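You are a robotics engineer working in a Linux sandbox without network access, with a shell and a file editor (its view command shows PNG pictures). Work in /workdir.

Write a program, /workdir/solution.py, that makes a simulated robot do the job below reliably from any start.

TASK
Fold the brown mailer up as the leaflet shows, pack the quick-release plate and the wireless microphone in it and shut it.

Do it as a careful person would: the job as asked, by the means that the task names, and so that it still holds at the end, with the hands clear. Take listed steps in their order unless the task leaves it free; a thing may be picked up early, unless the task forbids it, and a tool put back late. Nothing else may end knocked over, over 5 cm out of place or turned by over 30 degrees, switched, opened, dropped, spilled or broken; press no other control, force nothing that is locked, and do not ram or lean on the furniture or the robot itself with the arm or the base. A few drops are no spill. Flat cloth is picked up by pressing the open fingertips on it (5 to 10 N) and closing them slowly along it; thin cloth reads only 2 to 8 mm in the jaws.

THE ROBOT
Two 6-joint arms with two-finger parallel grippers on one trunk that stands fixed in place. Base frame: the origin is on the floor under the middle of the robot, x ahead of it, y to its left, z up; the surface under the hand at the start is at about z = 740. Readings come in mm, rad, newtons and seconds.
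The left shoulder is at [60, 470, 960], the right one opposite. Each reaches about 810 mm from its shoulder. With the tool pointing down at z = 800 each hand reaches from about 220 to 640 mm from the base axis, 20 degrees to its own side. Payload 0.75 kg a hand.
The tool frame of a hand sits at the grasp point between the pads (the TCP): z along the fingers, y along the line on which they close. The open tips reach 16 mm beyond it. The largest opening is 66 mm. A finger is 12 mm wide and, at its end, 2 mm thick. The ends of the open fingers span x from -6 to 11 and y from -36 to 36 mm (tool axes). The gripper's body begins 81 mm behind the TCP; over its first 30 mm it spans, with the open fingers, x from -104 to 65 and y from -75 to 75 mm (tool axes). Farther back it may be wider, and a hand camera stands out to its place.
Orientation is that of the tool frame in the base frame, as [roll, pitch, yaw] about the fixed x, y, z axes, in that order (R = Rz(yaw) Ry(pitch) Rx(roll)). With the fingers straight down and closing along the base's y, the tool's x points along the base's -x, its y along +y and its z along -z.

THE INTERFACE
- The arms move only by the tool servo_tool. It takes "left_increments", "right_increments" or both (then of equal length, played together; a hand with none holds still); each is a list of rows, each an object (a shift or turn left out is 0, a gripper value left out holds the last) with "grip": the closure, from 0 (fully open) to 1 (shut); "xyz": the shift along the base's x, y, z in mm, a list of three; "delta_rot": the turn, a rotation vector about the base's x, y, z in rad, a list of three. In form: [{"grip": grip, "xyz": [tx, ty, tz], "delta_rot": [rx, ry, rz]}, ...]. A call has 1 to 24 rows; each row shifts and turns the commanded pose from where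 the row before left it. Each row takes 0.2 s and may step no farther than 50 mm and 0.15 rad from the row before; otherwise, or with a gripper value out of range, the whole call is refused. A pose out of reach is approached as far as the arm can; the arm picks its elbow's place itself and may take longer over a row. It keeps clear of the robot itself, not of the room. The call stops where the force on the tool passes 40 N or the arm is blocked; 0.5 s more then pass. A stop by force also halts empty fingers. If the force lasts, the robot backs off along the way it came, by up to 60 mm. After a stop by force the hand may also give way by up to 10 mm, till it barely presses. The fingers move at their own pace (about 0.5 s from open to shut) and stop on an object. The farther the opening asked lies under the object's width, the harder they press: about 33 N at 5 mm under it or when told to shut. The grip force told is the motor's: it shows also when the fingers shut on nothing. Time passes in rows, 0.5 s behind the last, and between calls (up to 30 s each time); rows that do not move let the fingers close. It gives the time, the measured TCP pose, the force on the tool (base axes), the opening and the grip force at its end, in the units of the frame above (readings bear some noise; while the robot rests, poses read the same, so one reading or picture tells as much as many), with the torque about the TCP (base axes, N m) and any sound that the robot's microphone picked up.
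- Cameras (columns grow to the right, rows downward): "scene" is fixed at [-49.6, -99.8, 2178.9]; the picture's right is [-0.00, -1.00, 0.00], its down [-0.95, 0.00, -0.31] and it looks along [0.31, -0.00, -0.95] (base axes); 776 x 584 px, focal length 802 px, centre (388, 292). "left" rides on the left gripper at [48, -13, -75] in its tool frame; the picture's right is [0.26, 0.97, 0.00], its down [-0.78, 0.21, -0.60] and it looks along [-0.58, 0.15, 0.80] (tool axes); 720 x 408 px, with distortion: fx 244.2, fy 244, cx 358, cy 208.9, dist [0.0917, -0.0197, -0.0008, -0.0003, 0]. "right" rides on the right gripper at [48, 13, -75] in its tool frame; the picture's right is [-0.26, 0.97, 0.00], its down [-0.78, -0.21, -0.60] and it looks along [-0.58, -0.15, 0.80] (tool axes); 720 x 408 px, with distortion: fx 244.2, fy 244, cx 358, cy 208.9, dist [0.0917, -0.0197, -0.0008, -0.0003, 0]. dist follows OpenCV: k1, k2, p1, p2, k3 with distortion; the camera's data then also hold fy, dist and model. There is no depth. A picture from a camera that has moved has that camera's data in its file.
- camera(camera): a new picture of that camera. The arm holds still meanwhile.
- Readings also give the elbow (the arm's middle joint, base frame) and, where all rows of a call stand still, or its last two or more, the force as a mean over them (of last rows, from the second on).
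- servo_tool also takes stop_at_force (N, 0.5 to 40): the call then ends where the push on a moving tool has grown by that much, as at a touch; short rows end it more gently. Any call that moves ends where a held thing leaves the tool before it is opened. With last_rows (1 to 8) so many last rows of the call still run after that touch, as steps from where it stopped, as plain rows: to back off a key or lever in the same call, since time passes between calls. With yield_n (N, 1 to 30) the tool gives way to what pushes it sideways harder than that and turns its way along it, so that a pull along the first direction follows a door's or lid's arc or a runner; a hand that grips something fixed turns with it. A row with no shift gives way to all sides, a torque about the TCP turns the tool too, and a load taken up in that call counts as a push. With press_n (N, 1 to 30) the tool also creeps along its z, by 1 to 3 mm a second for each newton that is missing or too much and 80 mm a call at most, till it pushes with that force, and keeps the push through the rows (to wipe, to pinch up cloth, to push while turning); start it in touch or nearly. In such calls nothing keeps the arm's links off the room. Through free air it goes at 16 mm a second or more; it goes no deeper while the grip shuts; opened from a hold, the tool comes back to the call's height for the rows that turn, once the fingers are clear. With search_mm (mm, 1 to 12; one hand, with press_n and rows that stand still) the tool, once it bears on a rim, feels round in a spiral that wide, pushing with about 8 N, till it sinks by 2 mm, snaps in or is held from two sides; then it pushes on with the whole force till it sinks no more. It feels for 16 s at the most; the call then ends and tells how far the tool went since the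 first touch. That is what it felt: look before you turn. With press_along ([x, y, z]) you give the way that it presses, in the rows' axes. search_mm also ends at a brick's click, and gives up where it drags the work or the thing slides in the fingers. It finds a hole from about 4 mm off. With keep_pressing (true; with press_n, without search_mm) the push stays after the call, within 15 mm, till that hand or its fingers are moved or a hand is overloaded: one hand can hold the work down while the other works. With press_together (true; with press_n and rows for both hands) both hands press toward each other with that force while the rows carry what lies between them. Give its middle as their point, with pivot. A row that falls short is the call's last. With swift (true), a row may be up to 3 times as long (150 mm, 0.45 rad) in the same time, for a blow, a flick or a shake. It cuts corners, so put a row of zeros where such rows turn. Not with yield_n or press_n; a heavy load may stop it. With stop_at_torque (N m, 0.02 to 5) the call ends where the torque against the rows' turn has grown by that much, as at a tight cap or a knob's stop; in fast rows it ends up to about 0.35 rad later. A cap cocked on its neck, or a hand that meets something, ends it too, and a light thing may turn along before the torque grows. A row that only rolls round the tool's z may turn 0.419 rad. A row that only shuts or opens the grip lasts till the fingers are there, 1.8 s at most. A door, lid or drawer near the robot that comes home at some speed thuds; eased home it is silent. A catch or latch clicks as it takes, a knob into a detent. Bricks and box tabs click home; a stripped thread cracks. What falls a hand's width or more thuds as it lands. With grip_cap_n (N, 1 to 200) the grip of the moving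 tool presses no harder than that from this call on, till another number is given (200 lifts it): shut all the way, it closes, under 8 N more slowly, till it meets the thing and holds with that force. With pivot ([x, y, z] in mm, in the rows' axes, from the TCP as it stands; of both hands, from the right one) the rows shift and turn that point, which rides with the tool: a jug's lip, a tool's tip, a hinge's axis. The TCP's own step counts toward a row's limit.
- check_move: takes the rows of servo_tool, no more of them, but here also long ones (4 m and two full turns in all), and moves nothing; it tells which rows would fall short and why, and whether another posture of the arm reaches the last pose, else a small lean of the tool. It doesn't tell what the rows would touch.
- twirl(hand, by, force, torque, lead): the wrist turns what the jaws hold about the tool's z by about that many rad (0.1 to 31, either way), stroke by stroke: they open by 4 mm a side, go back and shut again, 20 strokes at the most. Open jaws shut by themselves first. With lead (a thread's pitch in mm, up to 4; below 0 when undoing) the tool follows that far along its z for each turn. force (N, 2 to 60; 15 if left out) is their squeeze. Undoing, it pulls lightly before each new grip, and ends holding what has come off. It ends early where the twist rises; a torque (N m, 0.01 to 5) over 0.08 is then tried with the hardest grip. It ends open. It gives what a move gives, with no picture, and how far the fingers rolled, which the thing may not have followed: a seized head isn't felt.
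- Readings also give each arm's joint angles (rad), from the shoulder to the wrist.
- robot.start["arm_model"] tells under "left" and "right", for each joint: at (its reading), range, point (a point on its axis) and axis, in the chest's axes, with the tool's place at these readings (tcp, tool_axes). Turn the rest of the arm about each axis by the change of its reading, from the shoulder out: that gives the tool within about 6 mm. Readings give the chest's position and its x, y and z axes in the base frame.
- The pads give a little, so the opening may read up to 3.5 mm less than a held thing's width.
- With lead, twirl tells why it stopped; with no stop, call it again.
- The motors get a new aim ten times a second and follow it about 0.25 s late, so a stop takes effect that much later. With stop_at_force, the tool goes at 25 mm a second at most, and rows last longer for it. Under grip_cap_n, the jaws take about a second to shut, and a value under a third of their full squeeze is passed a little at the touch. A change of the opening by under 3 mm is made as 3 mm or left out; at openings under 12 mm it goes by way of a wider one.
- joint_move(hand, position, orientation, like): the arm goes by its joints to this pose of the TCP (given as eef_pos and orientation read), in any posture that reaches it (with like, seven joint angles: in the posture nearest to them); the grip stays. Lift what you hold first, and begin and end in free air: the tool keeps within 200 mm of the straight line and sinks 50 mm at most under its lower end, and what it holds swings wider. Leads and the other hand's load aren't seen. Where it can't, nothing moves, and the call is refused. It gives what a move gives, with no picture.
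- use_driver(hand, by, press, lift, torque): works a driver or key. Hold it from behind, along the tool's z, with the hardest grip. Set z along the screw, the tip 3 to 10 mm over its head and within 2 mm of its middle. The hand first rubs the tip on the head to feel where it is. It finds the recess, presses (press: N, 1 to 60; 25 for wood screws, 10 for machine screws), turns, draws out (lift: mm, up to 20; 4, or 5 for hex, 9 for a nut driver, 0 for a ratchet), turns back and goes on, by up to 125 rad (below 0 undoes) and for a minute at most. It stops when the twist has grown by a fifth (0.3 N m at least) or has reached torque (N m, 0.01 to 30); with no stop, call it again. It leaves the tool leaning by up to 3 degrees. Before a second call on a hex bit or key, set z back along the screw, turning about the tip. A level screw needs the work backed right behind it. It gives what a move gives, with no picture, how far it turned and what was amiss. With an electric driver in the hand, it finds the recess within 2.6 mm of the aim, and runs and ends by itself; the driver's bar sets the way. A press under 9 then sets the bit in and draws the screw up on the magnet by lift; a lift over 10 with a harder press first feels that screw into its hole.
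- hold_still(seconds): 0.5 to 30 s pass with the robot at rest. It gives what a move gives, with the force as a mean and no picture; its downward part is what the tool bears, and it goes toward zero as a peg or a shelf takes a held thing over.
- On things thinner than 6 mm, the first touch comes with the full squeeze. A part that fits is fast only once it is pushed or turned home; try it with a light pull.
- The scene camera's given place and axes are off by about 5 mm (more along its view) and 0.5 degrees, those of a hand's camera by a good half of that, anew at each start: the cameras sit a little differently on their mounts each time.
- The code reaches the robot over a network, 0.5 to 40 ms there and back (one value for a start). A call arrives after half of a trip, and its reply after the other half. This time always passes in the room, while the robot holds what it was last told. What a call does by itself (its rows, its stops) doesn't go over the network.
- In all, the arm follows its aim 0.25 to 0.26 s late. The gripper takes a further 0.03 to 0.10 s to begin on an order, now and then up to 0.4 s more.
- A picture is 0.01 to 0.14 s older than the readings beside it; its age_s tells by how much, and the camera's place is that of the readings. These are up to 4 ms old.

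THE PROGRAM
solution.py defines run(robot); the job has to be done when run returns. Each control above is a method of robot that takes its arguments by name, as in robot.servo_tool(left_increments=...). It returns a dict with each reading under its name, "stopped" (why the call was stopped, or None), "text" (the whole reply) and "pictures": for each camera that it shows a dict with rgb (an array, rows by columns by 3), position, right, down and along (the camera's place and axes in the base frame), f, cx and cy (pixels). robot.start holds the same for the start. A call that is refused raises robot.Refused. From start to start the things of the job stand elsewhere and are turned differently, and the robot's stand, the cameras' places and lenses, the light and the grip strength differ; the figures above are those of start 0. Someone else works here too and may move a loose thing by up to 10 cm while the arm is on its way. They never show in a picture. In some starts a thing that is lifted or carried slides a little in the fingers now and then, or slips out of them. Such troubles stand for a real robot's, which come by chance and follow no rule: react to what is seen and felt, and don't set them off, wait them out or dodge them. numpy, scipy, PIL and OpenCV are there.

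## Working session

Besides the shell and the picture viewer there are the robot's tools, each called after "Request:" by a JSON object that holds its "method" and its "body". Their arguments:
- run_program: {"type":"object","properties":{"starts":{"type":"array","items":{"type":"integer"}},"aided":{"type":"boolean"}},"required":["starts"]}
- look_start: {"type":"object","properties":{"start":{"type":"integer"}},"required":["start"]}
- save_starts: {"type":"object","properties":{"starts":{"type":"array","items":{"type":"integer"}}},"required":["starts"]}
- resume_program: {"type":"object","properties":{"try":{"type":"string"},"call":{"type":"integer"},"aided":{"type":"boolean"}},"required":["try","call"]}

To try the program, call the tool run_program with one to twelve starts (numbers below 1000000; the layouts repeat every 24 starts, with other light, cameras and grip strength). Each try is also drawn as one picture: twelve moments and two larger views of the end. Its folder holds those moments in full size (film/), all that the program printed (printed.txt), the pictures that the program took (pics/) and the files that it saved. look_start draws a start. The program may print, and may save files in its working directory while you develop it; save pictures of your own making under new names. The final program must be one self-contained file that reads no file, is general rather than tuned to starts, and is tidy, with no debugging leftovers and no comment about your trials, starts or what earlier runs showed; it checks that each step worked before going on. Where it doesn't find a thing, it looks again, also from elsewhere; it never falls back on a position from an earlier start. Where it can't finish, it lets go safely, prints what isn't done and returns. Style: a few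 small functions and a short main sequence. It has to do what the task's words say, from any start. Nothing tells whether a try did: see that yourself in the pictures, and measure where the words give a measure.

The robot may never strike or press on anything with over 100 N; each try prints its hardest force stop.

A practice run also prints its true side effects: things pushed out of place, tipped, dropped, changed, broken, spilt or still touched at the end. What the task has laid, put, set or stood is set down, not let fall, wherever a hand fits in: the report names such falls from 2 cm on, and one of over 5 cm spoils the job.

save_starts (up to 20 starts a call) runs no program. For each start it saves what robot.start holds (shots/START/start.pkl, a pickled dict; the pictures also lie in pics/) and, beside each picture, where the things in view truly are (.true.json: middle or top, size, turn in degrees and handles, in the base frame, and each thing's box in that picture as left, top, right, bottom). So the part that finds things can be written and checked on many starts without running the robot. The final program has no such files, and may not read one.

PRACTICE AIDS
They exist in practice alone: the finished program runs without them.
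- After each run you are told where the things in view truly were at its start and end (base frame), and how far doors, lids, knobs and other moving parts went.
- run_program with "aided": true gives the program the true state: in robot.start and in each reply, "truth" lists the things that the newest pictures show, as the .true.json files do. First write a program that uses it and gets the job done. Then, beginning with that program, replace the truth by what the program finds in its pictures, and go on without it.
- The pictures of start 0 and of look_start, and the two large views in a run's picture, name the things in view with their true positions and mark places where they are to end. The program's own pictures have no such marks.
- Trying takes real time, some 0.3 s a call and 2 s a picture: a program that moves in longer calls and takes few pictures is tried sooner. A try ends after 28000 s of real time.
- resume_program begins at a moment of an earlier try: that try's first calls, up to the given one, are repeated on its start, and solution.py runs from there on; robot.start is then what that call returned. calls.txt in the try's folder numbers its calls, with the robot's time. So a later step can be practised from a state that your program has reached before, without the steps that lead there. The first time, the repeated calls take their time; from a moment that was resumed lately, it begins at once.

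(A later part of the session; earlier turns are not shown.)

```bash
cd /workdir && ls && wc -l src/* dev/*.py
```

```text
L.pkl
S.pkl
crop.py
design.py
dev
geo.py
maps.py
mk.sh
mkpar.py
mock.py
mock2.py
pics
pt.py
runs
shots
solution.py
src
start0
t1.py
t10.py
t11.py
t12.py
t13.py
t2.py
t3.py
t4.py
t5.py
t6.py
t7.py
t8.py
t9.py
tr.py
v
    64 src/a_base.py
   240 src/b_arm.py
   131 src/c_things.py
   270 src/d_see.py
   406 src/e_steps.py
    23 src/f_main.py
    16 src/x_survey.py
    35 dev/base.py
    34 dev/cal.py
    16 dev/cam.py
   103 dev/ctl.py
    73 dev/dbg.py
     5 dev/e.py
    38 dev/e_back.py
    14 dev/e_front.py
    49 dev/fit.py
    23 dev/flat.py
    21 dev/kin.py
    25 dev/lib.py
    26 dev/model.py
    51 dev/old_walls.py
     4 dev/par13.py
    20 dev/shape.py
   229 dev/steps.py
   229 dev/steps_v1.py
  2145 total
```

```bash
cd /workdir && cat src/a_base.py src/b_arm.py
```

```text
"""Folds a one-piece card mailer, packs a quick-release plate and a microphone in it and shuts it.

The flat blank serves as the target on which arms and cameras are calibrated. After that a jointed
model of the mailer is fitted to the edges in the pictures, to aim each fold and to check it.
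Lengths are in mm and forces in N; folds and tool leans are in degrees, joints and yaws in rad.
"""
from collections import namedtuple
from itertools import accumulate, product

import cv2
import numpy as np
from scipy.linalg import block_diag
from scipy.ndimage import gaussian_filter1d
from scipy.optimize import least_squares
from scipy.spatial.transform import Rotation

HANDS = ("left", "right")
SIDE = {"left": 1, "right": -1}
TABLE = 740.0
JAWS = 66.0
X, Y, Z = np.eye(3)
NONE = np.zeros(3)


class Snag(Exception):
    """Something did not go as it should."""


def unit(v):
    return np.asarray(v, float) / np.linalg.norm(v, axis=-1, keepdims=True)


def cos(degrees):
    return np.cos(np.radians(degrees))


def sin(degrees):
    return np.sin(np.radians(degrees))


def blend(a, b, t):
    return a + (b - a) * t


def wrap(angle, period=2 * np.pi):
    return (angle + period / 2) % period - period / 2


def rotation(vector):
    return cv2.Rodrigues(np.asarray(vector, float))[0]


def turn(axis, degrees):
    return rotation(axis * np.radians(degrees))


def turn_between(a, b):
    return Rotation.from_matrix(b @ a.T).as_rotvec()


def tool_axes(pointing, closing):
    z = unit(pointing)
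    y = unit(closing - z * (closing @ z))
    return np.c_[np.cross(y, z), y, z]


# ---------------------------------------------------------------- arms

Pose = namedtuple("Pose", "place axes gap push", defaults=(JAWS, NONE))

JOINTS = [0, 1, 3, 4, 5, 6]
WRIST = 200.0
COMPLIANCE = np.array([7, 2.8, 3.3, 10, 11, 10]) * 1e-6
SAG = np.array([0, 2.8, 1.4, 0, 0, 0]) * 1e-3
FRICTION = np.array([3.7, 2.6, 3.2, 3.5, 5, 3.5]) * 1e-3
MASSES = np.array([0, 0.8, 0.35, 0.4, 0.1, 0.85])
ZEROS, FLEX, SHIFT, LEAN, LENS_SHIFT, LENS_TURN = (slice(*s) for s in ((0, 6), (6, 10), (10, 13), (13, 15), (15, 18), (18, 21)))


def read_pose(reply, hand):
    return np.array(reply[hand + "_eef_pos"]), Rotation.from_euler("xyz", reply[hand + "_orientation"]).as_matrix()


def camera_axes(picture):
    return np.c_[picture["right"], picture["down"], picture["along"]]


def between(a, b, t):
    axes = rotation(t * turn_between(a.axes, b.axes)) @ a.axes
    return Pose(blend(a.place, b.place, t), axes, blend(a.gap, b.gap, t), blend(a.push, b.push, t))


def gravity_torques(points, axes, tool):
    centres = np.r_[(points[:5] + points[1:]) / 2, [points[4] + tool @ [-15, 0, 110]]]
    moments = np.cumsum((MASSES[:, None] * centres)[::-1], axis=0)[::-1]
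    levers = moments - np.cumsum(MASSES[::-1])[::-1, None] * points
    return 9.81e-3 * (axes[:, 1] * levers[:, 0] - axes[:, 0] * levers[:, 1])


class Arm:
    """One arm: its kinematics as read, its calibrated errors and what it was last told."""

    sizes = np.repeat([0.04, 0.004, 0.015, 6, 0.01, 3, 0.005], [6, 2, 2, 3, 2, 3, 3])

    def __init__(self, hand, start):
        model, chest = start["arm_model"][hand], np.array(start["chest position"])
        self.zero, axes, points, self.limits = (np.array(model[key])[JOINTS] for key in ("at", "axis", "point", "range"))
        self.axes, self.points = unit(axes), points + chest
        self.tool = np.array(model["tcp"]) + chest, Rotation.from_matrix(np.array(model["tool_axes"]).T).as_matrix()
        self.twists = np.zeros((6, 4, 4))
        self.twists[:, :3, :3] = np.cross(np.eye(3), self.axes[:, None])
        self.twists[:, :3, 3] = np.cross(self.points, self.axes)
        self.told = place, tool = read_pose(start, hand)
        picture = start["pictures"][hand]
        self.lens = (picture["position"] - place) @ tool, tool.T @ camera_axes(picture)
        self.errors = np.zeros(len(self.sizes))
        self.rise = 0.0
        self.rest_at(np.array(start[hand + "_joint angles"])[JOINTS], JAWS)

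    def rest_at(self, q, gap, way=0):
        self.q = self.bent = q
        self.way = np.zeros(6) + way
        self.goal = Pose(*self.tool_pose(q), gap)

    def forward(self, q):
        """The tool's place and axes and the joints' points and axes, as the motors tell them."""
        a = (q - self.zero)[:, None, None]
        steps = np.eye(4) + np.sin(a) * self.twists + (1 - np.cos(a)) * (self.twists @ self.twists)
        links = np.array(list(accumulate(steps, np.matmul)))
        turns, shifts = links[:, :3, :3], links[:, :3, 3]
        points = np.einsum("nij,nj->ni", turns, self.points) + shifts
        return turns[5] @ self.tool[0] + shifts[5], turns[5] @ self.tool[1], points, np.einsum("nij,nj->ni", turns, self.axes)

    def inverse(self, place, tool, q):
        """The readings nearest to q for a pose as read, and by how much they miss it."""
        for _ in range(60):
            p, r, points, axes = self.forward(q)
            miss = np.r_[place - p, WRIST * turn_between(r, tool)]
            if np.abs(miss).max() < 0.02:
                break
            jacobian = np.c_[np.cross(axes, p - points), WRIST * axes]
            step = np.linalg.solve(jacobian @ jacobian.T + 25 * np.eye(6), jacobian @ miss)
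            q = np.clip(q + step * min(1, 0.4 / np.abs(step).max()), *self.limits.T)
        return q, np.abs(miss).max()

    def corrected(self, q, errors):
        _, tool, points, axes = self.forward(q)
        flex = errors[FLEX] * gravity_torques(points, axes, tool)[1:5]
        place, tool, points, _ = self.forward(q + errors[ZEROS] + np.r_[0, flex, 0])
        lean = rotation(np.r_[errors[LEAN], 0])
        return lean @ (place - points[1]) + points[1] + errors[SHIFT], lean @ tool

    def tool_pose(self, q):
        place, tool = self.corrected(q, self.errors)
        return place - self.rise * Z, tool

    def camera_pose(self, q, errors):
        place, tool = self.corrected(q, errors)
        return place + tool @ (self.lens[0] + errors[LENS_SHIFT]), tool @ rotation(errors[LENS_TURN]) @ self.lens[1]

    def solve(self, pose, q):
        """The readings nearest to q at which the tool truly has this pose, and by how much they miss it."""
        for _ in range(3):
            (place, tool), (p, r, _, _) = self.tool_pose(q), self.forward(q)
            q, miss = self.inverse(p + pose.place - place, pose.axes @ tool.T @ r, q)
        return q, miss

    def loads(self, q):
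        _, tool, points, axes = self.forward(q)
        return np.r_[1, gravity_torques(points, axes, tool)[1:3], 1, 1, 1]

    def command(self, pose):
        """The joint command that reaches the pose and pushes as asked, in spite of sag and friction."""
        self.goal, self.q = pose, self.solve(pose, self.q)[0]
        place, tool, points, axes = self.forward(self.q)
        bent = self.q + COMPLIANCE * (np.cross(axes, place + 12 * tool[:, 2] - points) @ pose.push)
        self.way, self.bent = np.clip(self.way + (bent - self.bent) / 0.002, -1, 1), bent
        return bent + (self.way * FRICTION - SAG) * self.loads(self.q)

    def row(self, command, gap):
        place, tool = self.forward(command)[:2]
        shift, spin = place - self.told[0], turn_between(self.told[1], tool)
        shift, spin = shift / max(1, np.linalg.norm(shift) / 49), spin / max(1, np.linalg.norm(spin) / 0.149)
        self.told = self.told[0] + shift, rotation(spin) @ self.told[1]
        return {"xyz": shift.tolist(), "delta_rot": spin.tolist(), "grip": float(np.clip(1 - gap / JAWS, 0, 1))}

    def rows_to(self, pose, step, squeeze):
        goal, norm = self.goal, np.linalg.norm
        return int(np.ceil(max(1, norm(pose.place - goal.place) / step, norm(turn_between(goal.axes, pose.axes)) / 0.1,
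                               abs(pose.gap - goal.gap) / squeeze, norm(pose.push - goal.push) / 8)))

    def room(self, path, q):
        """How far the joints stay from their limits and from the stretched wrist along a path."""
        least = 0.5
        for (a, b), t in product(zip(path, path[1:]), (1 / 3, 2 / 3, 1)):
            q, miss = self.inverse(*between(a, b, t)[:2], q)
            least = min(least, abs(q[4]) - 0.1, (q - self.limits[:, 0]).min(), (self.limits[:, 1] - q).min())
            if miss > 1:
                return least - 1
        return least

    def posture(self, path):
        """The readings at the first pose of a path that leave most room for the rest of it."""
        seeds = (np.r_[self.q[:3], wrist] for wrist in product((-1.5, 1.5), (1, -1), (-2, 0, 2)))
        found = {tuple(q.round(1)): q for q, miss in (self.solve(path[0], seed) for seed in seeds) if miss < 1}
        if not found:
            raise Snag("a pose is out of reach")
        return max(found.values(), key=lambda q: self.room(path, q) - 0.02 * np.abs(q - self.q).sum())


def standby(hand, pose):
    """The pose with the wrist drawn back to where the tool may swing freely."""
    return Pose(np.array([340, 340 * SIDE[hand], 1090]) + WRIST * pose.axes[:, 2], pose.axes, pose.gap)


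class Rig:
    """Moves both arms. Paths are given as {hand: [Pose, ...]}."""

    def __init__(self, robot):
        self.robot, self.reply = robot, robot.start
        self.arms = {hand: Arm(hand, robot.start) for hand in HANDS}
        self.post = Post(robot.start["pictures"]["scene"])
        self.heard, self.certainty = "", None

    def reading(self, hand):
        return self.arms[hand].inverse(*read_pose(self.reply, hand), np.array(self.reply[hand + "_joint angles"])[JOINTS])[0]

    def offset(self, hand):
        """How far the tool stands from where it should be."""
        arm = self.arms[hand]
        return arm.tool_pose(self.reading(hand))[0] - arm.goal.place

    def width(self, hand):
        return self.reply[hand + "_width"]

    def order(self, hand, command):
        arm = self.arms[hand]
        place, tool = arm.forward(command)[:2]
        self.reply = self.robot.joint_move(hand=hand, position=place.tolist(), like=np.insert(command, 2, 0).tolist(),
                                           orientation=Rotation.from_matrix(tool).as_euler("xyz").tolist())
        arm.told = place, tool

    def swing(self, hand, q, halvings=2):
        """Goes by the joints, in halves if the whole way is refused."""
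        arm = self.arms[hand]
        try:
            self.order(hand, q)
        except self.robot.Refused as refusal:
            if not halvings:
                raise Snag(f"the {hand} arm finds no way") from refusal
            self.swing(hand, (arm.q + q) / 2, halvings - 1)
            self.swing(hand, q, halvings - 1)
        else:
            arm.rest_at(q, arm.goal.gap, np.sign(q - arm.q))

    def move(self, paths, step=12, squeeze=JAWS, cap=None):
        """Leads the hands along their paths together, by at most `step` and `squeeze` mm a row."""
        rows = {hand: [] for hand in paths}
        for poses in zip(*paths.values()):
            count = max(self.arms[hand].rows_to(pose, step, squeeze) for hand, pose in zip(paths, poses))
            for hand, pose in zip(paths, poses):
                arm = self.arms[hand]
                steps = [between(arm.goal, pose, (k + 1) / count) for k in range(count)]
                rows[hand] += [(arm.command(p), p.gap) for p in steps]
        while any(rows.values()):
            done = self.play({hand: part[:24] for hand, part in rows.items()}, {"grip_cap_n": cap} if cap else {})
            rows = {hand: part[done:] for hand, part in rows.items()}

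    def play(self, rows, options):
        """Sends one call and returns how many of its rows were run."""
        increments = {hand + "_increments": [self.arms[hand].row(*row) for row in part] for hand, part in rows.items()}
        self.reply = self.robot.servo_tool(**increments, **options)
        self.heard += self.reply.get("heard") or ""
        stop = self.reply["stopped"] or next((key for key in self.reply if "reach" in key), None)
        if stop and "left the tool" in stop:
            done = int(stop.split("row ")[1].split()[0].strip(":"))
            for hand, part in rows.items():
                self.order(hand, part[done - 1][0])
            return done
        if stop:
            for hand, arm in self.arms.items():
                arm.told = read_pose(self.reply, hand)
                arm.rest_at(self.reading(hand), self.width(hand))
            raise Snag(stop)
        return 24

    def enter(self, paths):
        """Brings hands from standby to the first poses of their paths."""
        for hand, path in paths.items():
            self.swing(hand, self.arms[hand].posture([standby(hand, path[0])] + path))
        self.move({hand: path[:1] for hand, path in paths.items()}, step=40)

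    def rest(self, hands=HANDS):
        ends = {hand: standby(hand, self.arms[hand].goal) for hand in HANDS if hand in hands}
        self.move({hand: [end, end._replace(gap=JAWS)] for hand, end in ends.items()}, step=40)

    def touch(self, paths):
        """Presses the fingertips lightly on what lies at the ends of the paths, and corrects the arms' heights by it."""
        self.move({hand: path[:-1] + [path[-1]._replace(place=path[-1].place - 3 * Z)] for hand, path in paths.items()}, step=8)
        for hand in paths:
            arm = self.arms[hand]
            height = np.clip(self.offset(hand)[2] - 3, -4, 4)
            arm.rise += height
            arm.goal = arm.goal._replace(place=arm.goal.place - height * Z)
```

```bash
cd /workdir && cat src/c_things.py
```

```text
# ---------------------------------------------------------------- things

Panel = namedtuple("Panel", "parent hinge axis outline")
Aim = namedtuple("Aim", "tip axes gap finger push", defaults=(0, 0, NONE))


def mirrored(half):
    return half + [(-u, v) for u, v in half[::-1] if u]


def slab(width, length):
    return {"base": Panel(None, NONE, X, mirrored([(width / 2, length / 2), (width / 2, -length / 2)]))}


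def mailer_panels():
    """The flat blank, with u to the right and v toward the lid. Outlines run clockwise."""
    panels = slab(196.4, 123)
    panels["front"] = Panel("base", -61.5 * Y, -X, mirrored([(95, -61.5), (95, -124.3), (10, -124.3), (7, -117.2), (0, -114.3)]))
    panels["back"] = Panel("base", 61.5 * Y, X, mirrored([(95, 124.5), (95, 61.5)]))
    panels["lid"] = Panel("back", 124.5 * Y, X, mirrored([(87.3, 244.3), (87.3, 124.5)]))
    panels["tuck"] = Panel("lid", 244.3 * Y, X, mirrored([(61, 301.7), (69, 300), (75.5, 295.5), (79.8, 289), (81.3, 281), (81.3, 244.3)]))
    ear = [(95, 124), (128, 120), (151.5, 106), (151.5, 68), (148.5, 65.3), (95, 65.3)]
    wing = [(87.3, 237.3), (140.2, 219), (140.2, 176), (130, 161.5), (120.5, 150), (108.5, 137), (98, 130), (87.3, 127)]
    inner = [(168, 59), (228, 55), (228, 45), (231, 43), (231, 23), (228, 21)]
    for side, out in (("left ", -1), ("right ", 1)):
        for name, parent, outline in (
                ("front ear", "front", [(u, -v) for u, v in ear[::-1]]), ("back ear", "back", ear), ("wing", "lid", wing),
                ("outer", "base", [(98.2, 63.5), (161.3, 63.5), (161.3, -63.5), (98.2, -63.5)]),
                ("top", side + "outer", [(161.3, 59), (168, 59), (168, -59), (161.3, -59)]),
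                ("inner", side + "top", inner + [(u, -v) for u, v in inner[::-1]])):
            panels[side + name] = Panel(parent, out * outline[0][0] * X, -out * Y, [(out * u, v) for u, v in outline[::out]])
    return panels


def edge_samples(outline, spacing=6):
    """Points along an outline, each with the direction of its edge."""
    corners = np.c_[outline, np.zeros(len(outline))]
    for a, b in zip(corners, np.roll(corners, -1, axis=0)):
        length = np.linalg.norm(b - a)
        count = int(max(1, (length - 4) / spacing)) * (length > 7)
        for k in range(count):
            yield a + unit(b - a) * (2 + (length - 4) * (k + 0.5) / count), unit(b - a)


def card_contrast(step):
    return step @ [0.83, 0.67, -1.25]


def blue_contrast(step):
    return step @ [-0.5, 0, 0.5]


def dark_contrast(step):
    return step @ [-0.2, -0.2, -0.2]


class Thing:
    """Flat panels hinged to each other, and where and how they are believed to lie.

    `contrast` tells how much a step in log colour, from outside to inside, looks like the thing's outline.
    `marks` are the outlines of patches on its top that look like its surroundings.
    """

    def __init__(self, name, panels, thickness, contrast, marks=()):
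        self.name, self.panels, self.thickness, self.contrast = name, panels, thickness, contrast
        self.pose = np.zeros(3)
        self.folds = dict.fromkeys(panels, 0.0)
        samples = [(k, *sample) for k, panel in enumerate(panels.values()) for sample in edge_samples(panel.outline)]
        samples += [(0, point + Z * thickness / 2, -along) for mark in marks for point, along in edge_samples(mark)]
        self.owners, self.samples, self.tangents = map(np.array, zip(*samples))
        self.printed = self.samples[:, 2] > 0
        self.chart = np.full((640, 640), -1, np.int16)
        for k, panel in enumerate(panels.values()):
            cv2.fillPoly(self.chart, [np.int32(16 * (np.array(panel.outline) + 320))], k, shift=4)

    def frames(self):
        """For each panel, the turn and the shift that take it from the flat to where it is."""
        frames = {None: (rotation(self.pose[2] * Z), np.r_[self.pose[:2], TABLE + self.thickness / 2])}
        for name, panel in self.panels.items():
            axes, origin = frames[panel.parent]
            folded = axes @ turn(panel.axis, self.folds[name])
            frames[name] = folded, origin + (axes - folded) @ panel.hinge
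        return tuple(map(np.array, zip(*list(frames.values())[1:])))

    def points(self):
        axes, origins = self.frames()
        return np.einsum("nij,nj->ni", axes[self.owners], self.samples) + origins[self.owners]

    def first_hits(self, eye, points):
        """Which panel (or -1) the rays from the eye through the points meet first, and how far beyond the points."""
        axes, origins = self.frames()
        starts, rays = np.einsum("ki,kij->kj", eye - origins, axes)[:, None], unit(points - eye) @ axes
        depths = -starts[..., 2] / (rays[..., 2] + 1e-9)
        u, v, _ = np.clip(starts + depths[..., None] * rays + 320.5, 0, 639).astype(int).transpose(2, 0, 1)
        depths[(self.chart[v, u] != np.arange(len(axes))[:, None]) | (depths < 0)] = np.inf
        nearest = depths.min(axis=0)
        return np.where(np.isinf(nearest), -1, depths.argmin(axis=0)), nearest - np.linalg.norm(points - eye, axis=1)

    def edges(self, eye):
        """The samples that lie on edges seen from the eye: their numbers, places and directions, and which are outline."""
        axes, points = self.frames()[0], self.points()
        normals = axes[self.owners, :, 2]
        tangents = np.einsum("nij,nj->ni", axes[self.owners], self.tangents)
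        outward, rays = np.cross(normals, tangents), unit(points - eye)
        facing = np.sum(rays * normals, axis=1, keepdims=True)
        across = unit(np.cross(rays, tangents)) * np.sign(facing)
        rims = points + normals * (np.sign(np.sum(across * normals, axis=1)) * ~self.printed)[:, None] * self.thickness / 2
        behind, depth = self.first_hits(eye, rims + 2 * across)
        flush = (np.abs(np.sum(axes[behind, :, 2] * normals, axis=1)) > 0.96) & (depth < 8)
        seen = (self.first_hits(eye, points - 2 * outward)[0] == self.owners) & (depth > -6) & ~flush & (np.abs(facing[:, 0]) > 0.1)
        seen |= self.printed
        return np.flatnonzero(seen), rims[seen], tangents[seen], across[seen], ((behind < 0) | self.printed)[seen]

    def paths(self, hands, *aims, pose=None):
        """Turns aims for the right fingertips, in the thing's frame, into paths. The left hand mirrors them."""
        x, y, yaw = self.pose if pose is None else pose

        def reach(aim, side):
            frame = rotation(yaw * Z) * [-side, 1, 1]
            place = aim.tip - aim.axes @ [4, aim.finger * aim.gap / 2, 16]
            return Pose(frame @ place + [x, y, TABLE], frame @ aim.axes * [1, -side, 1], aim.gap, frame @ aim.push)
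        return {hand: [reach(aim, SIDE[hand]) for aim in aims] for hand in HANDS if hand in hands}


def make_things():
    marks = [mirrored([(17, -14.5), (17, -19.5)]), mirrored([(16, 21), (16, 9)])]
    return (Thing("the mailer", mailer_panels(), 3, card_contrast),
            {"left": Thing("the quick-release plate", slab(50, 90), 17, blue_contrast),
             "right": Thing("the microphone", slab(46, 50), 18, dark_contrast, marks)})
```

```bash
cd /workdir && cat src/d_see.py
```

```text
# ---------------------------------------------------------------- seeing

FINGERS = ([(0, 105), (295, 125), (300, 170), (190, 385), (150, 408), (0, 408)],
           [(425, 165), (460, 160), (600, 245), (720, 262), (720, 408), (465, 408)])
GRIPPER = [(0, 0, 0, 15), (0, 35, -10, 25), (0, -35, -10, 25), (0, 40, -50, 35), (0, -40, -50, 35), (0, 50, -90, 35),
           (0, -50, -90, 35), (45, 0, -85, 28), (0, 0, -125, 50), (-80, 0, -125, 42), (0, 0, -175, 42)]

PLATFORM = 180, 830

Edges = namedtuple("Edges", "numbers pixels normals strength")


class Post:
    """The fixed camera and its calibrated errors."""

    sizes = np.array([6, 6, 12, 0.01, 0.01, 0.01])

    def __init__(self, picture):
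        self.place, self.axes, self.errors = picture["position"], camera_axes(picture), np.zeros(6)

    def camera_pose(self, _, errors):
        return self.place + self.axes @ errors[:3], self.axes @ rotation(errors[3:])


def arm_balls(arm, q):
    """Balls (x, y, z, radius) that cover an arm."""
    points, (place, axes), gripper = arm.forward(q)[2], arm.tool_pose(q), np.array(GRIPPER, float)
    links = np.r_[np.linspace(points[1], points[2], 8), np.linspace(points[2], points[4], 8)]
    return np.r_[np.c_[links, np.full(len(links), 48)], np.c_[gripper[:, :3] @ axes.T + place, gripper[:, 3]]]


class View:
    """A picture, where its camera truly is and what the robot hides in it. Hand pictures need open jaws."""

    def __init__(self, rig, camera):
        self.picture = picture = rig.robot.camera(camera=camera)["pictures"][camera]
        self.colour = np.log(cv2.GaussianBlur(picture["rgb"].astype(np.float32), (0, 0), 0.7) + 12)
        self.hidden = np.pad(np.zeros(np.subtract(self.colour.shape[:2], 6), np.uint8), 3, constant_values=1)
        self.balls = np.concatenate([arm_balls(arm, arm.q) for hand, arm in rig.arms.items() if hand != camera])
        self.mount, self.q, self.nudge = rig.arms.get(camera, rig.post), None, np.zeros(6)
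        if camera in HANDS:
            tool = camera_axes(picture) @ self.mount.lens[1].T
            self.q = self.mount.inverse(picture["position"] - tool @ self.mount.lens[0], tool, self.mount.q)[0]
            for outline in FINGERS:
                cv2.fillPoly(self.hidden, [np.int32([(360 + SIDE[camera] * (x - 360), y) for x, y in outline])], 1)
        self.reset()

    def reset(self):
        self.calibrated, self.nudge[:] = self.mount.camera_pose(self.q, self.mount.errors), 0

    def pose(self):
        return self.calibrated[0] + self.nudge[:3], rotation(self.nudge[3:]) @ self.calibrated[1]

    def project(self, points):
        (eye, axes), lens = self.pose(), self.picture
        local = (points - eye) @ axes
        x, y = (local[:, :2] / np.maximum(local[:, 2], 0.4 * np.linalg.norm(local, axis=1))[:, None]).T
        k1, k2, p1, p2, k3 = lens.get("dist", np.zeros(5))
        r = x * x + y * y
        gain = 1 + r * (k1 + r * (k2 + r * k3))
        x, y = x * gain + 2 * p1 * x * y + p2 * (r + 2 * x * x), y * gain + p1 * (r + 2 * y * y) + 2 * p2 * x * y
        return np.c_[lens["cx"] + lens["f"] * x, lens["cy"] + lens.get("fy", lens["f"]) * y]

    def shows(self, points):
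        """Which points lie in the picture with no part of the robot before them."""
        eye, axes = self.pose()
        rays, centres = unit(points - eye), self.balls[:, :3] - eye
        along = np.clip(rays @ centres.T, 0, np.linalg.norm(points - eye, axis=1)[:, None])
        clear = np.sum(centres ** 2, axis=1) - 2 * along * (rays @ centres.T) + along ** 2 > self.balls[:, 3] ** 2
        past_platform = blend(points[:, 0], eye[0], (PLATFORM[1] - points[:, 2]) / (eye[2] - points[:, 2])) > PLATFORM[0]
        return clear.all(axis=1) & past_platform & (rays @ axes[:, 2] > 0.45) & ~self.hides(self.project(points))

    def hides(self, pixels):
        x, y = np.clip(pixels + 0.5, 0, np.subtract(self.hidden.shape[::-1], 1)).astype(int).T
        return self.hidden[y, x].T > 0

    def read(self, pixels):
        return cv2.remap(self.colour, pixels.astype(np.float32), None, cv2.INTER_LINEAR, borderMode=cv2.BORDER_REPLICATE)

    def edges(self, thing, reach):
        """How much the picture looks like the thing's edges, each half pixel up to `reach` from where they should be."""
        numbers, rims, tangents, across, outline = thing.edges(self.pose()[0])
        shown = self.shows(rims) if len(rims) else np.zeros(0, bool)
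        if not shown.any():
            return Edges(numbers[shown], np.zeros((0, 2)), np.zeros((0, 2)), np.zeros((0, 4 * reach + 1)))
        pixels = self.project(rims[shown])
        along = unit(self.project((rims + tangents)[shown]) - pixels)
        normals = along[:, ::-1] * [1, -1]
        normals *= np.sign(np.sum((self.project((rims + across)[shown]) - pixels) * normals, axis=1))[:, None]
        line = pixels[:, None] + normals[:, None] * np.arange(-reach - 3, reach + 3.1, 0.5)[:, None]
        colours = sum(self.read(line + k * along[:, None]) for k in (-1, 0, 1)) / 3
        steps = -8 * gaussian_filter1d(colours, 2, axis=1, order=1)
        strength = np.where(outline[shown, None], thing.contrast(steps), 0.6 * np.abs(steps[..., 1]))
        strength[cv2.dilate(np.uint8(self.hides(line)), np.ones((1, 7))) > 0] = 0
        return Edges(numbers[shown], pixels, normals, np.clip(strength[:, 6:-6], 0, None))


def edge_system(views, thing, knobs, reach):
    """The edge strengths of all views, and how many pixels each edge moves when a knob is turned by its size."""
    edges = [view.edges(thing, reach) for view in views]

    def positions():
        points = thing.points()
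        return np.concatenate([np.sum(view.project(points[e.numbers]) * e.normals, axis=1) for view, e in zip(views, edges)])
    before, columns = positions(), []
    for values, key, size in knobs:
        values[key] += size / 100
        columns.append(100 * (positions() - before))
        values[key] -= size / 100
    return np.concatenate([e.strength for e in edges]), np.array(columns).T


def turn_knobs(knobs, amounts):
    for (values, key, size), amount in zip(knobs, amounts):
        values[key] += size * amount
    return amounts


def search(views, thing, knobs, reach=45):
    """Turns the knobs, by up to a few of their sizes, to where the most edges fall on the model's."""
    strength, motion = edge_system(views, thing, knobs, reach)
    if not len(strength):
        return np.zeros(len(knobs))
    strength = np.pad(np.minimum(cv2.dilate(strength, np.ones((1, 7))), 0.25), ((0, 0), (1, 1)))
    random = np.random.default_rng(0)
    tries = 0.7 * random.normal(size=(3000, len(knobs)))
    for _ in range(8):
        columns = np.clip(np.rint(2 * (tries @ motion.T + reach)) + 1, 0, 4 * reach + 2).astype(int)
        scores = strength[np.arange(len(motion)), columns].sum(axis=1) - 0.15 * np.sum(tries ** 2, axis=1)
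        best = tries[np.argsort(-scores)[:60]]
        a, b, c = best[random.integers(60, size=(3, 1200))]
        tries = np.r_[best, a + (b - c) / 2 + 0.02 * random.normal(size=a.shape)]
    return turn_knobs(knobs, best[0])


def refine(views, thing, knobs, turned=0):
    """Settles the knobs on the nearest edges. Returns each sample's support (0 to 1) and the information on the knobs."""
    turned = turned + np.zeros(len(knobs))
    for spread in (4, 3, 2, 1.5, 1.2, 1):
        reach = int(3 * spread)
        strength, motion = edge_system(views, thing, knobs, reach)
        offsets = np.linspace(-reach, reach, 4 * reach + 1)[1:-1]
        before, middle, after = strength[:, :-2], strength[:, 1:-1], strength[:, 2:]
        merit = ((middle >= before) & (middle > after)) * np.minimum(middle, 0.3) * np.exp(-(offsets / spread) ** 2 / 4.5)
        peak = np.arange(len(merit)), merit.argmax(axis=1)
        misses = offsets[peak[1]] + np.clip((before - after) / (before - 2 * middle + after - 1e-9), -1, 1)[peak] / 4
        weights = (merit[peak] > 0) * np.clip((middle[peak] - 0.04) / 0.12, 0, 1) / (1 + (misses / spread) ** 2) ** 2
        information = motion.T @ (motion * weights[:, None]) + np.eye(len(knobs))
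        turned += turn_knobs(knobs, np.linalg.solve(information, motion.T @ (weights * misses) - turned))
    return weights, information


def find(views, thing, tolerance, cell=3.0):
    """Puts a flat thing where on the table its outline shows best. Returns the mean strength of that outline."""
    grid = np.stack(np.meshgrid(np.arange(20, 860, cell), np.arange(-650, 650, cell), TABLE + thing.thickness / 2), axis=-1)[:, :, 0]
    directions = np.arange(16) * 22.5
    maps, cover = np.zeros((16, *grid.shape[:2]), np.float32), np.zeros(grid.shape[:2], np.float32)
    disc = cv2.getStructuringElement(cv2.MORPH_ELLIPSE, (2 * round(tolerance / cell) + 1,) * 2)
    for view in views:
        points = grid.reshape(-1, 3)
        colour = cv2.GaussianBlur(view.read(view.project(points).reshape(*cover.shape, 2)), (0, 0), 0.7)
        shown = view.shows(points) & (unit(points - view.pose()[0])[:, 2] < -0.35)
        shown = cv2.erode(np.uint8(shown).reshape(cover.shape), np.ones((5, 5)))
        by_y, by_x = np.gradient(colour, axis=(0, 1))
        for k, angle in enumerate(directions):
            strength = thing.contrast(-3 * (cos(angle) * by_x + sin(angle) * by_y))
            maps[k] += cv2.dilate(np.float32(shown * np.clip(strength, 0, 0.25)), disc) * shown
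        cover += shown
    maps /= cover + 1
    thing.pose[:] = 0
    _, rims, _, across, outline = thing.edges(np.array([0, 0, 1e5]))
    rims, facings = rims[outline][::2, :2], np.degrees(np.arctan2(across[:, 1], across[:, 0]))[outline][::2]
    margin = int(np.linalg.norm(rims, axis=1).max() / cell) + 1
    maps, best = np.pad(maps, ((0, 0), (margin, margin), (margin, margin))), 0
    for yaw in np.linspace(-180, 180, max(36, margin), endpoint=False):
        corners = margin + np.rint(rims @ turn(Z, yaw)[:2, :2].T / cell).astype(int)
        score = sum(maps[round((facing + yaw) / 22.5) % 16, j:j + cover.shape[0], i:i + cover.shape[1]]
                    for (i, j), facing in zip(corners, facings)) / len(rims)
        if score.max() > best:
            best, thing.pose[:] = score.max(), (*points[score.argmax(), :2], np.radians(yaw))
    return best


def sightings(views, blank, doubt):
    """Where each camera is by its own picture of the flat blank, and the weights of that finding."""
    sizes = doubt * np.repeat([15, 0.05], 3)
    for view in views:
        knobs = [(view.nudge, k, size) for k, size in enumerate(sizes)]
        support, information = refine([view], blank, knobs, search([view], blank, knobs))
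        if support.sum() > max(25, 0.35 * len(support)):
            spread = np.linalg.inv(information) * np.outer(sizes, sizes) + np.diag(np.repeat([0.4, 0.0015], 3) ** 2)
            yield view, *view.pose(), np.linalg.cholesky(np.linalg.inv(spread)).T


def calibrate(rig, views, blank):
    """Finds the errors of arms and cameras, and the blank's place, that explain all pictures together."""
    mounts = [*rig.arms.values(), rig.post]
    sizes = np.concatenate([mount.sizes for mount in mounts] + [(50, 50, 0.2)])
    cuts = np.cumsum([len(mount.sizes) for mount in mounts])
    x = before = np.concatenate([mount.errors for mount in mounts] + [NONE]) / sizes
    prior = block_diag(np.eye(cuts[-1]) if rig.certainty is None else rig.certainty, np.eye(3))

    def misfits(x):
        *errors, moved = np.split(x * sizes, cuts)
        back, centre = rotation(-moved[2] * Z), np.r_[blank.pose[:2], TABLE]
        yield prior @ (x - before)
        for view, place, axes, weight in found:
            p, r = view.mount.camera_pose(view.q, errors[mounts.index(view.mount)])
            miss = weight @ np.r_[back @ (p - centre - moved * [1, 1, 0]) + centre - place, turn_between(axes, back @ r)]
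            yield miss * np.sqrt(np.log1p(miss @ miss / 24) / (miss @ miss / 24 + 1e-12))
    for doubt in (1, 0.3):
        found = list(sightings(views, blank, doubt))
        fit = least_squares(lambda x: np.concatenate(list(misfits(x))), x, method="lm", ftol=1e-4)
        *errors, moved = np.split(fit.x * sizes, cuts)
        blank.pose += moved
        x = np.r_[fit.x[:-3], NONE]
        for mount, part in zip(mounts, errors):
            mount.errors = part
        for view in views:
            view.reset()
    for arm in rig.arms.values():
        arm.rest_at(arm.q, arm.goal.gap, arm.way)
    rig.certainty = np.linalg.cholesky(np.linalg.inv(np.linalg.inv(fit.jac.T @ fit.jac)[:-3, :-3])).T
    return [sighting[0] for sighting, miss in zip(found, fit.fun[len(x):].reshape(-1, 6)) if miss @ miss < 16]


def pose_knobs(thing, shift, spin):
    return [(thing.pose, k, size) for k, size in enumerate((shift, shift, spin))]


def locate(views, item):
    """Finds an item anywhere on the table. Returns the share of its edges that show there."""
    find(views, item, 6)
    rough, fits = item.pose.copy(), []
    for quarter in range(4):
        item.pose[:] = rough + quarter * np.pi / 2 * Z
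        knobs = pose_knobs(item, 10, 0.15)
        support = refine(views, item, knobs, search(views, item, knobs, 25))[0]
        fits.append((support.sum() / (len(support) + 10), *item.pose))
    item.pose[:] = max(fits)[1:]
    return max(fits)[0]


def support(views, thing, name=None):
    """The evidence for the thing as it is believed to lie: edges that show count for it, missing ones against."""
    strength = np.concatenate([view.edges(thing, 2).strength for view in views]) * np.exp(-np.linspace(-1, 1, 9) ** 2 / 2)
    return np.sum(np.clip(strength.max(axis=1) / 0.16, 0, 1) - 0.4)


def scan(views, box, name, angles):
    """Sets one fold to the angle that the pictures support best."""
    scores = []
    for angle in angles:
        box.folds[name] = angle
        scores.append(support(views, box))
    box.folds[name] = angles[np.argmax(scores)]


def track(views, box, changed):
    """Follows the mailer's place and folds. The changed folds are looked for over their whole range."""
    folds = [(box.folds, name, 3) for name in box.panels if name != "base" and "top" not in name]
    search(views, box, pose_knobs(box, 10, 0.04), 30)
    refine(views, box, pose_knobs(box, 5, 0.02) + folds)
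    for name in changed:
        scan(views, box, name, np.arange(0, 121, 2.0))
    nudges = [(view.nudge, k, size) for view in views for k, size in enumerate(np.repeat([0.7, 0.002], 3))]
    weights = refine(views, box, pose_knobs(box, 5, 0.02) + folds + nudges)[0]
    return weights.sum() / (len(weights) + 10)
```

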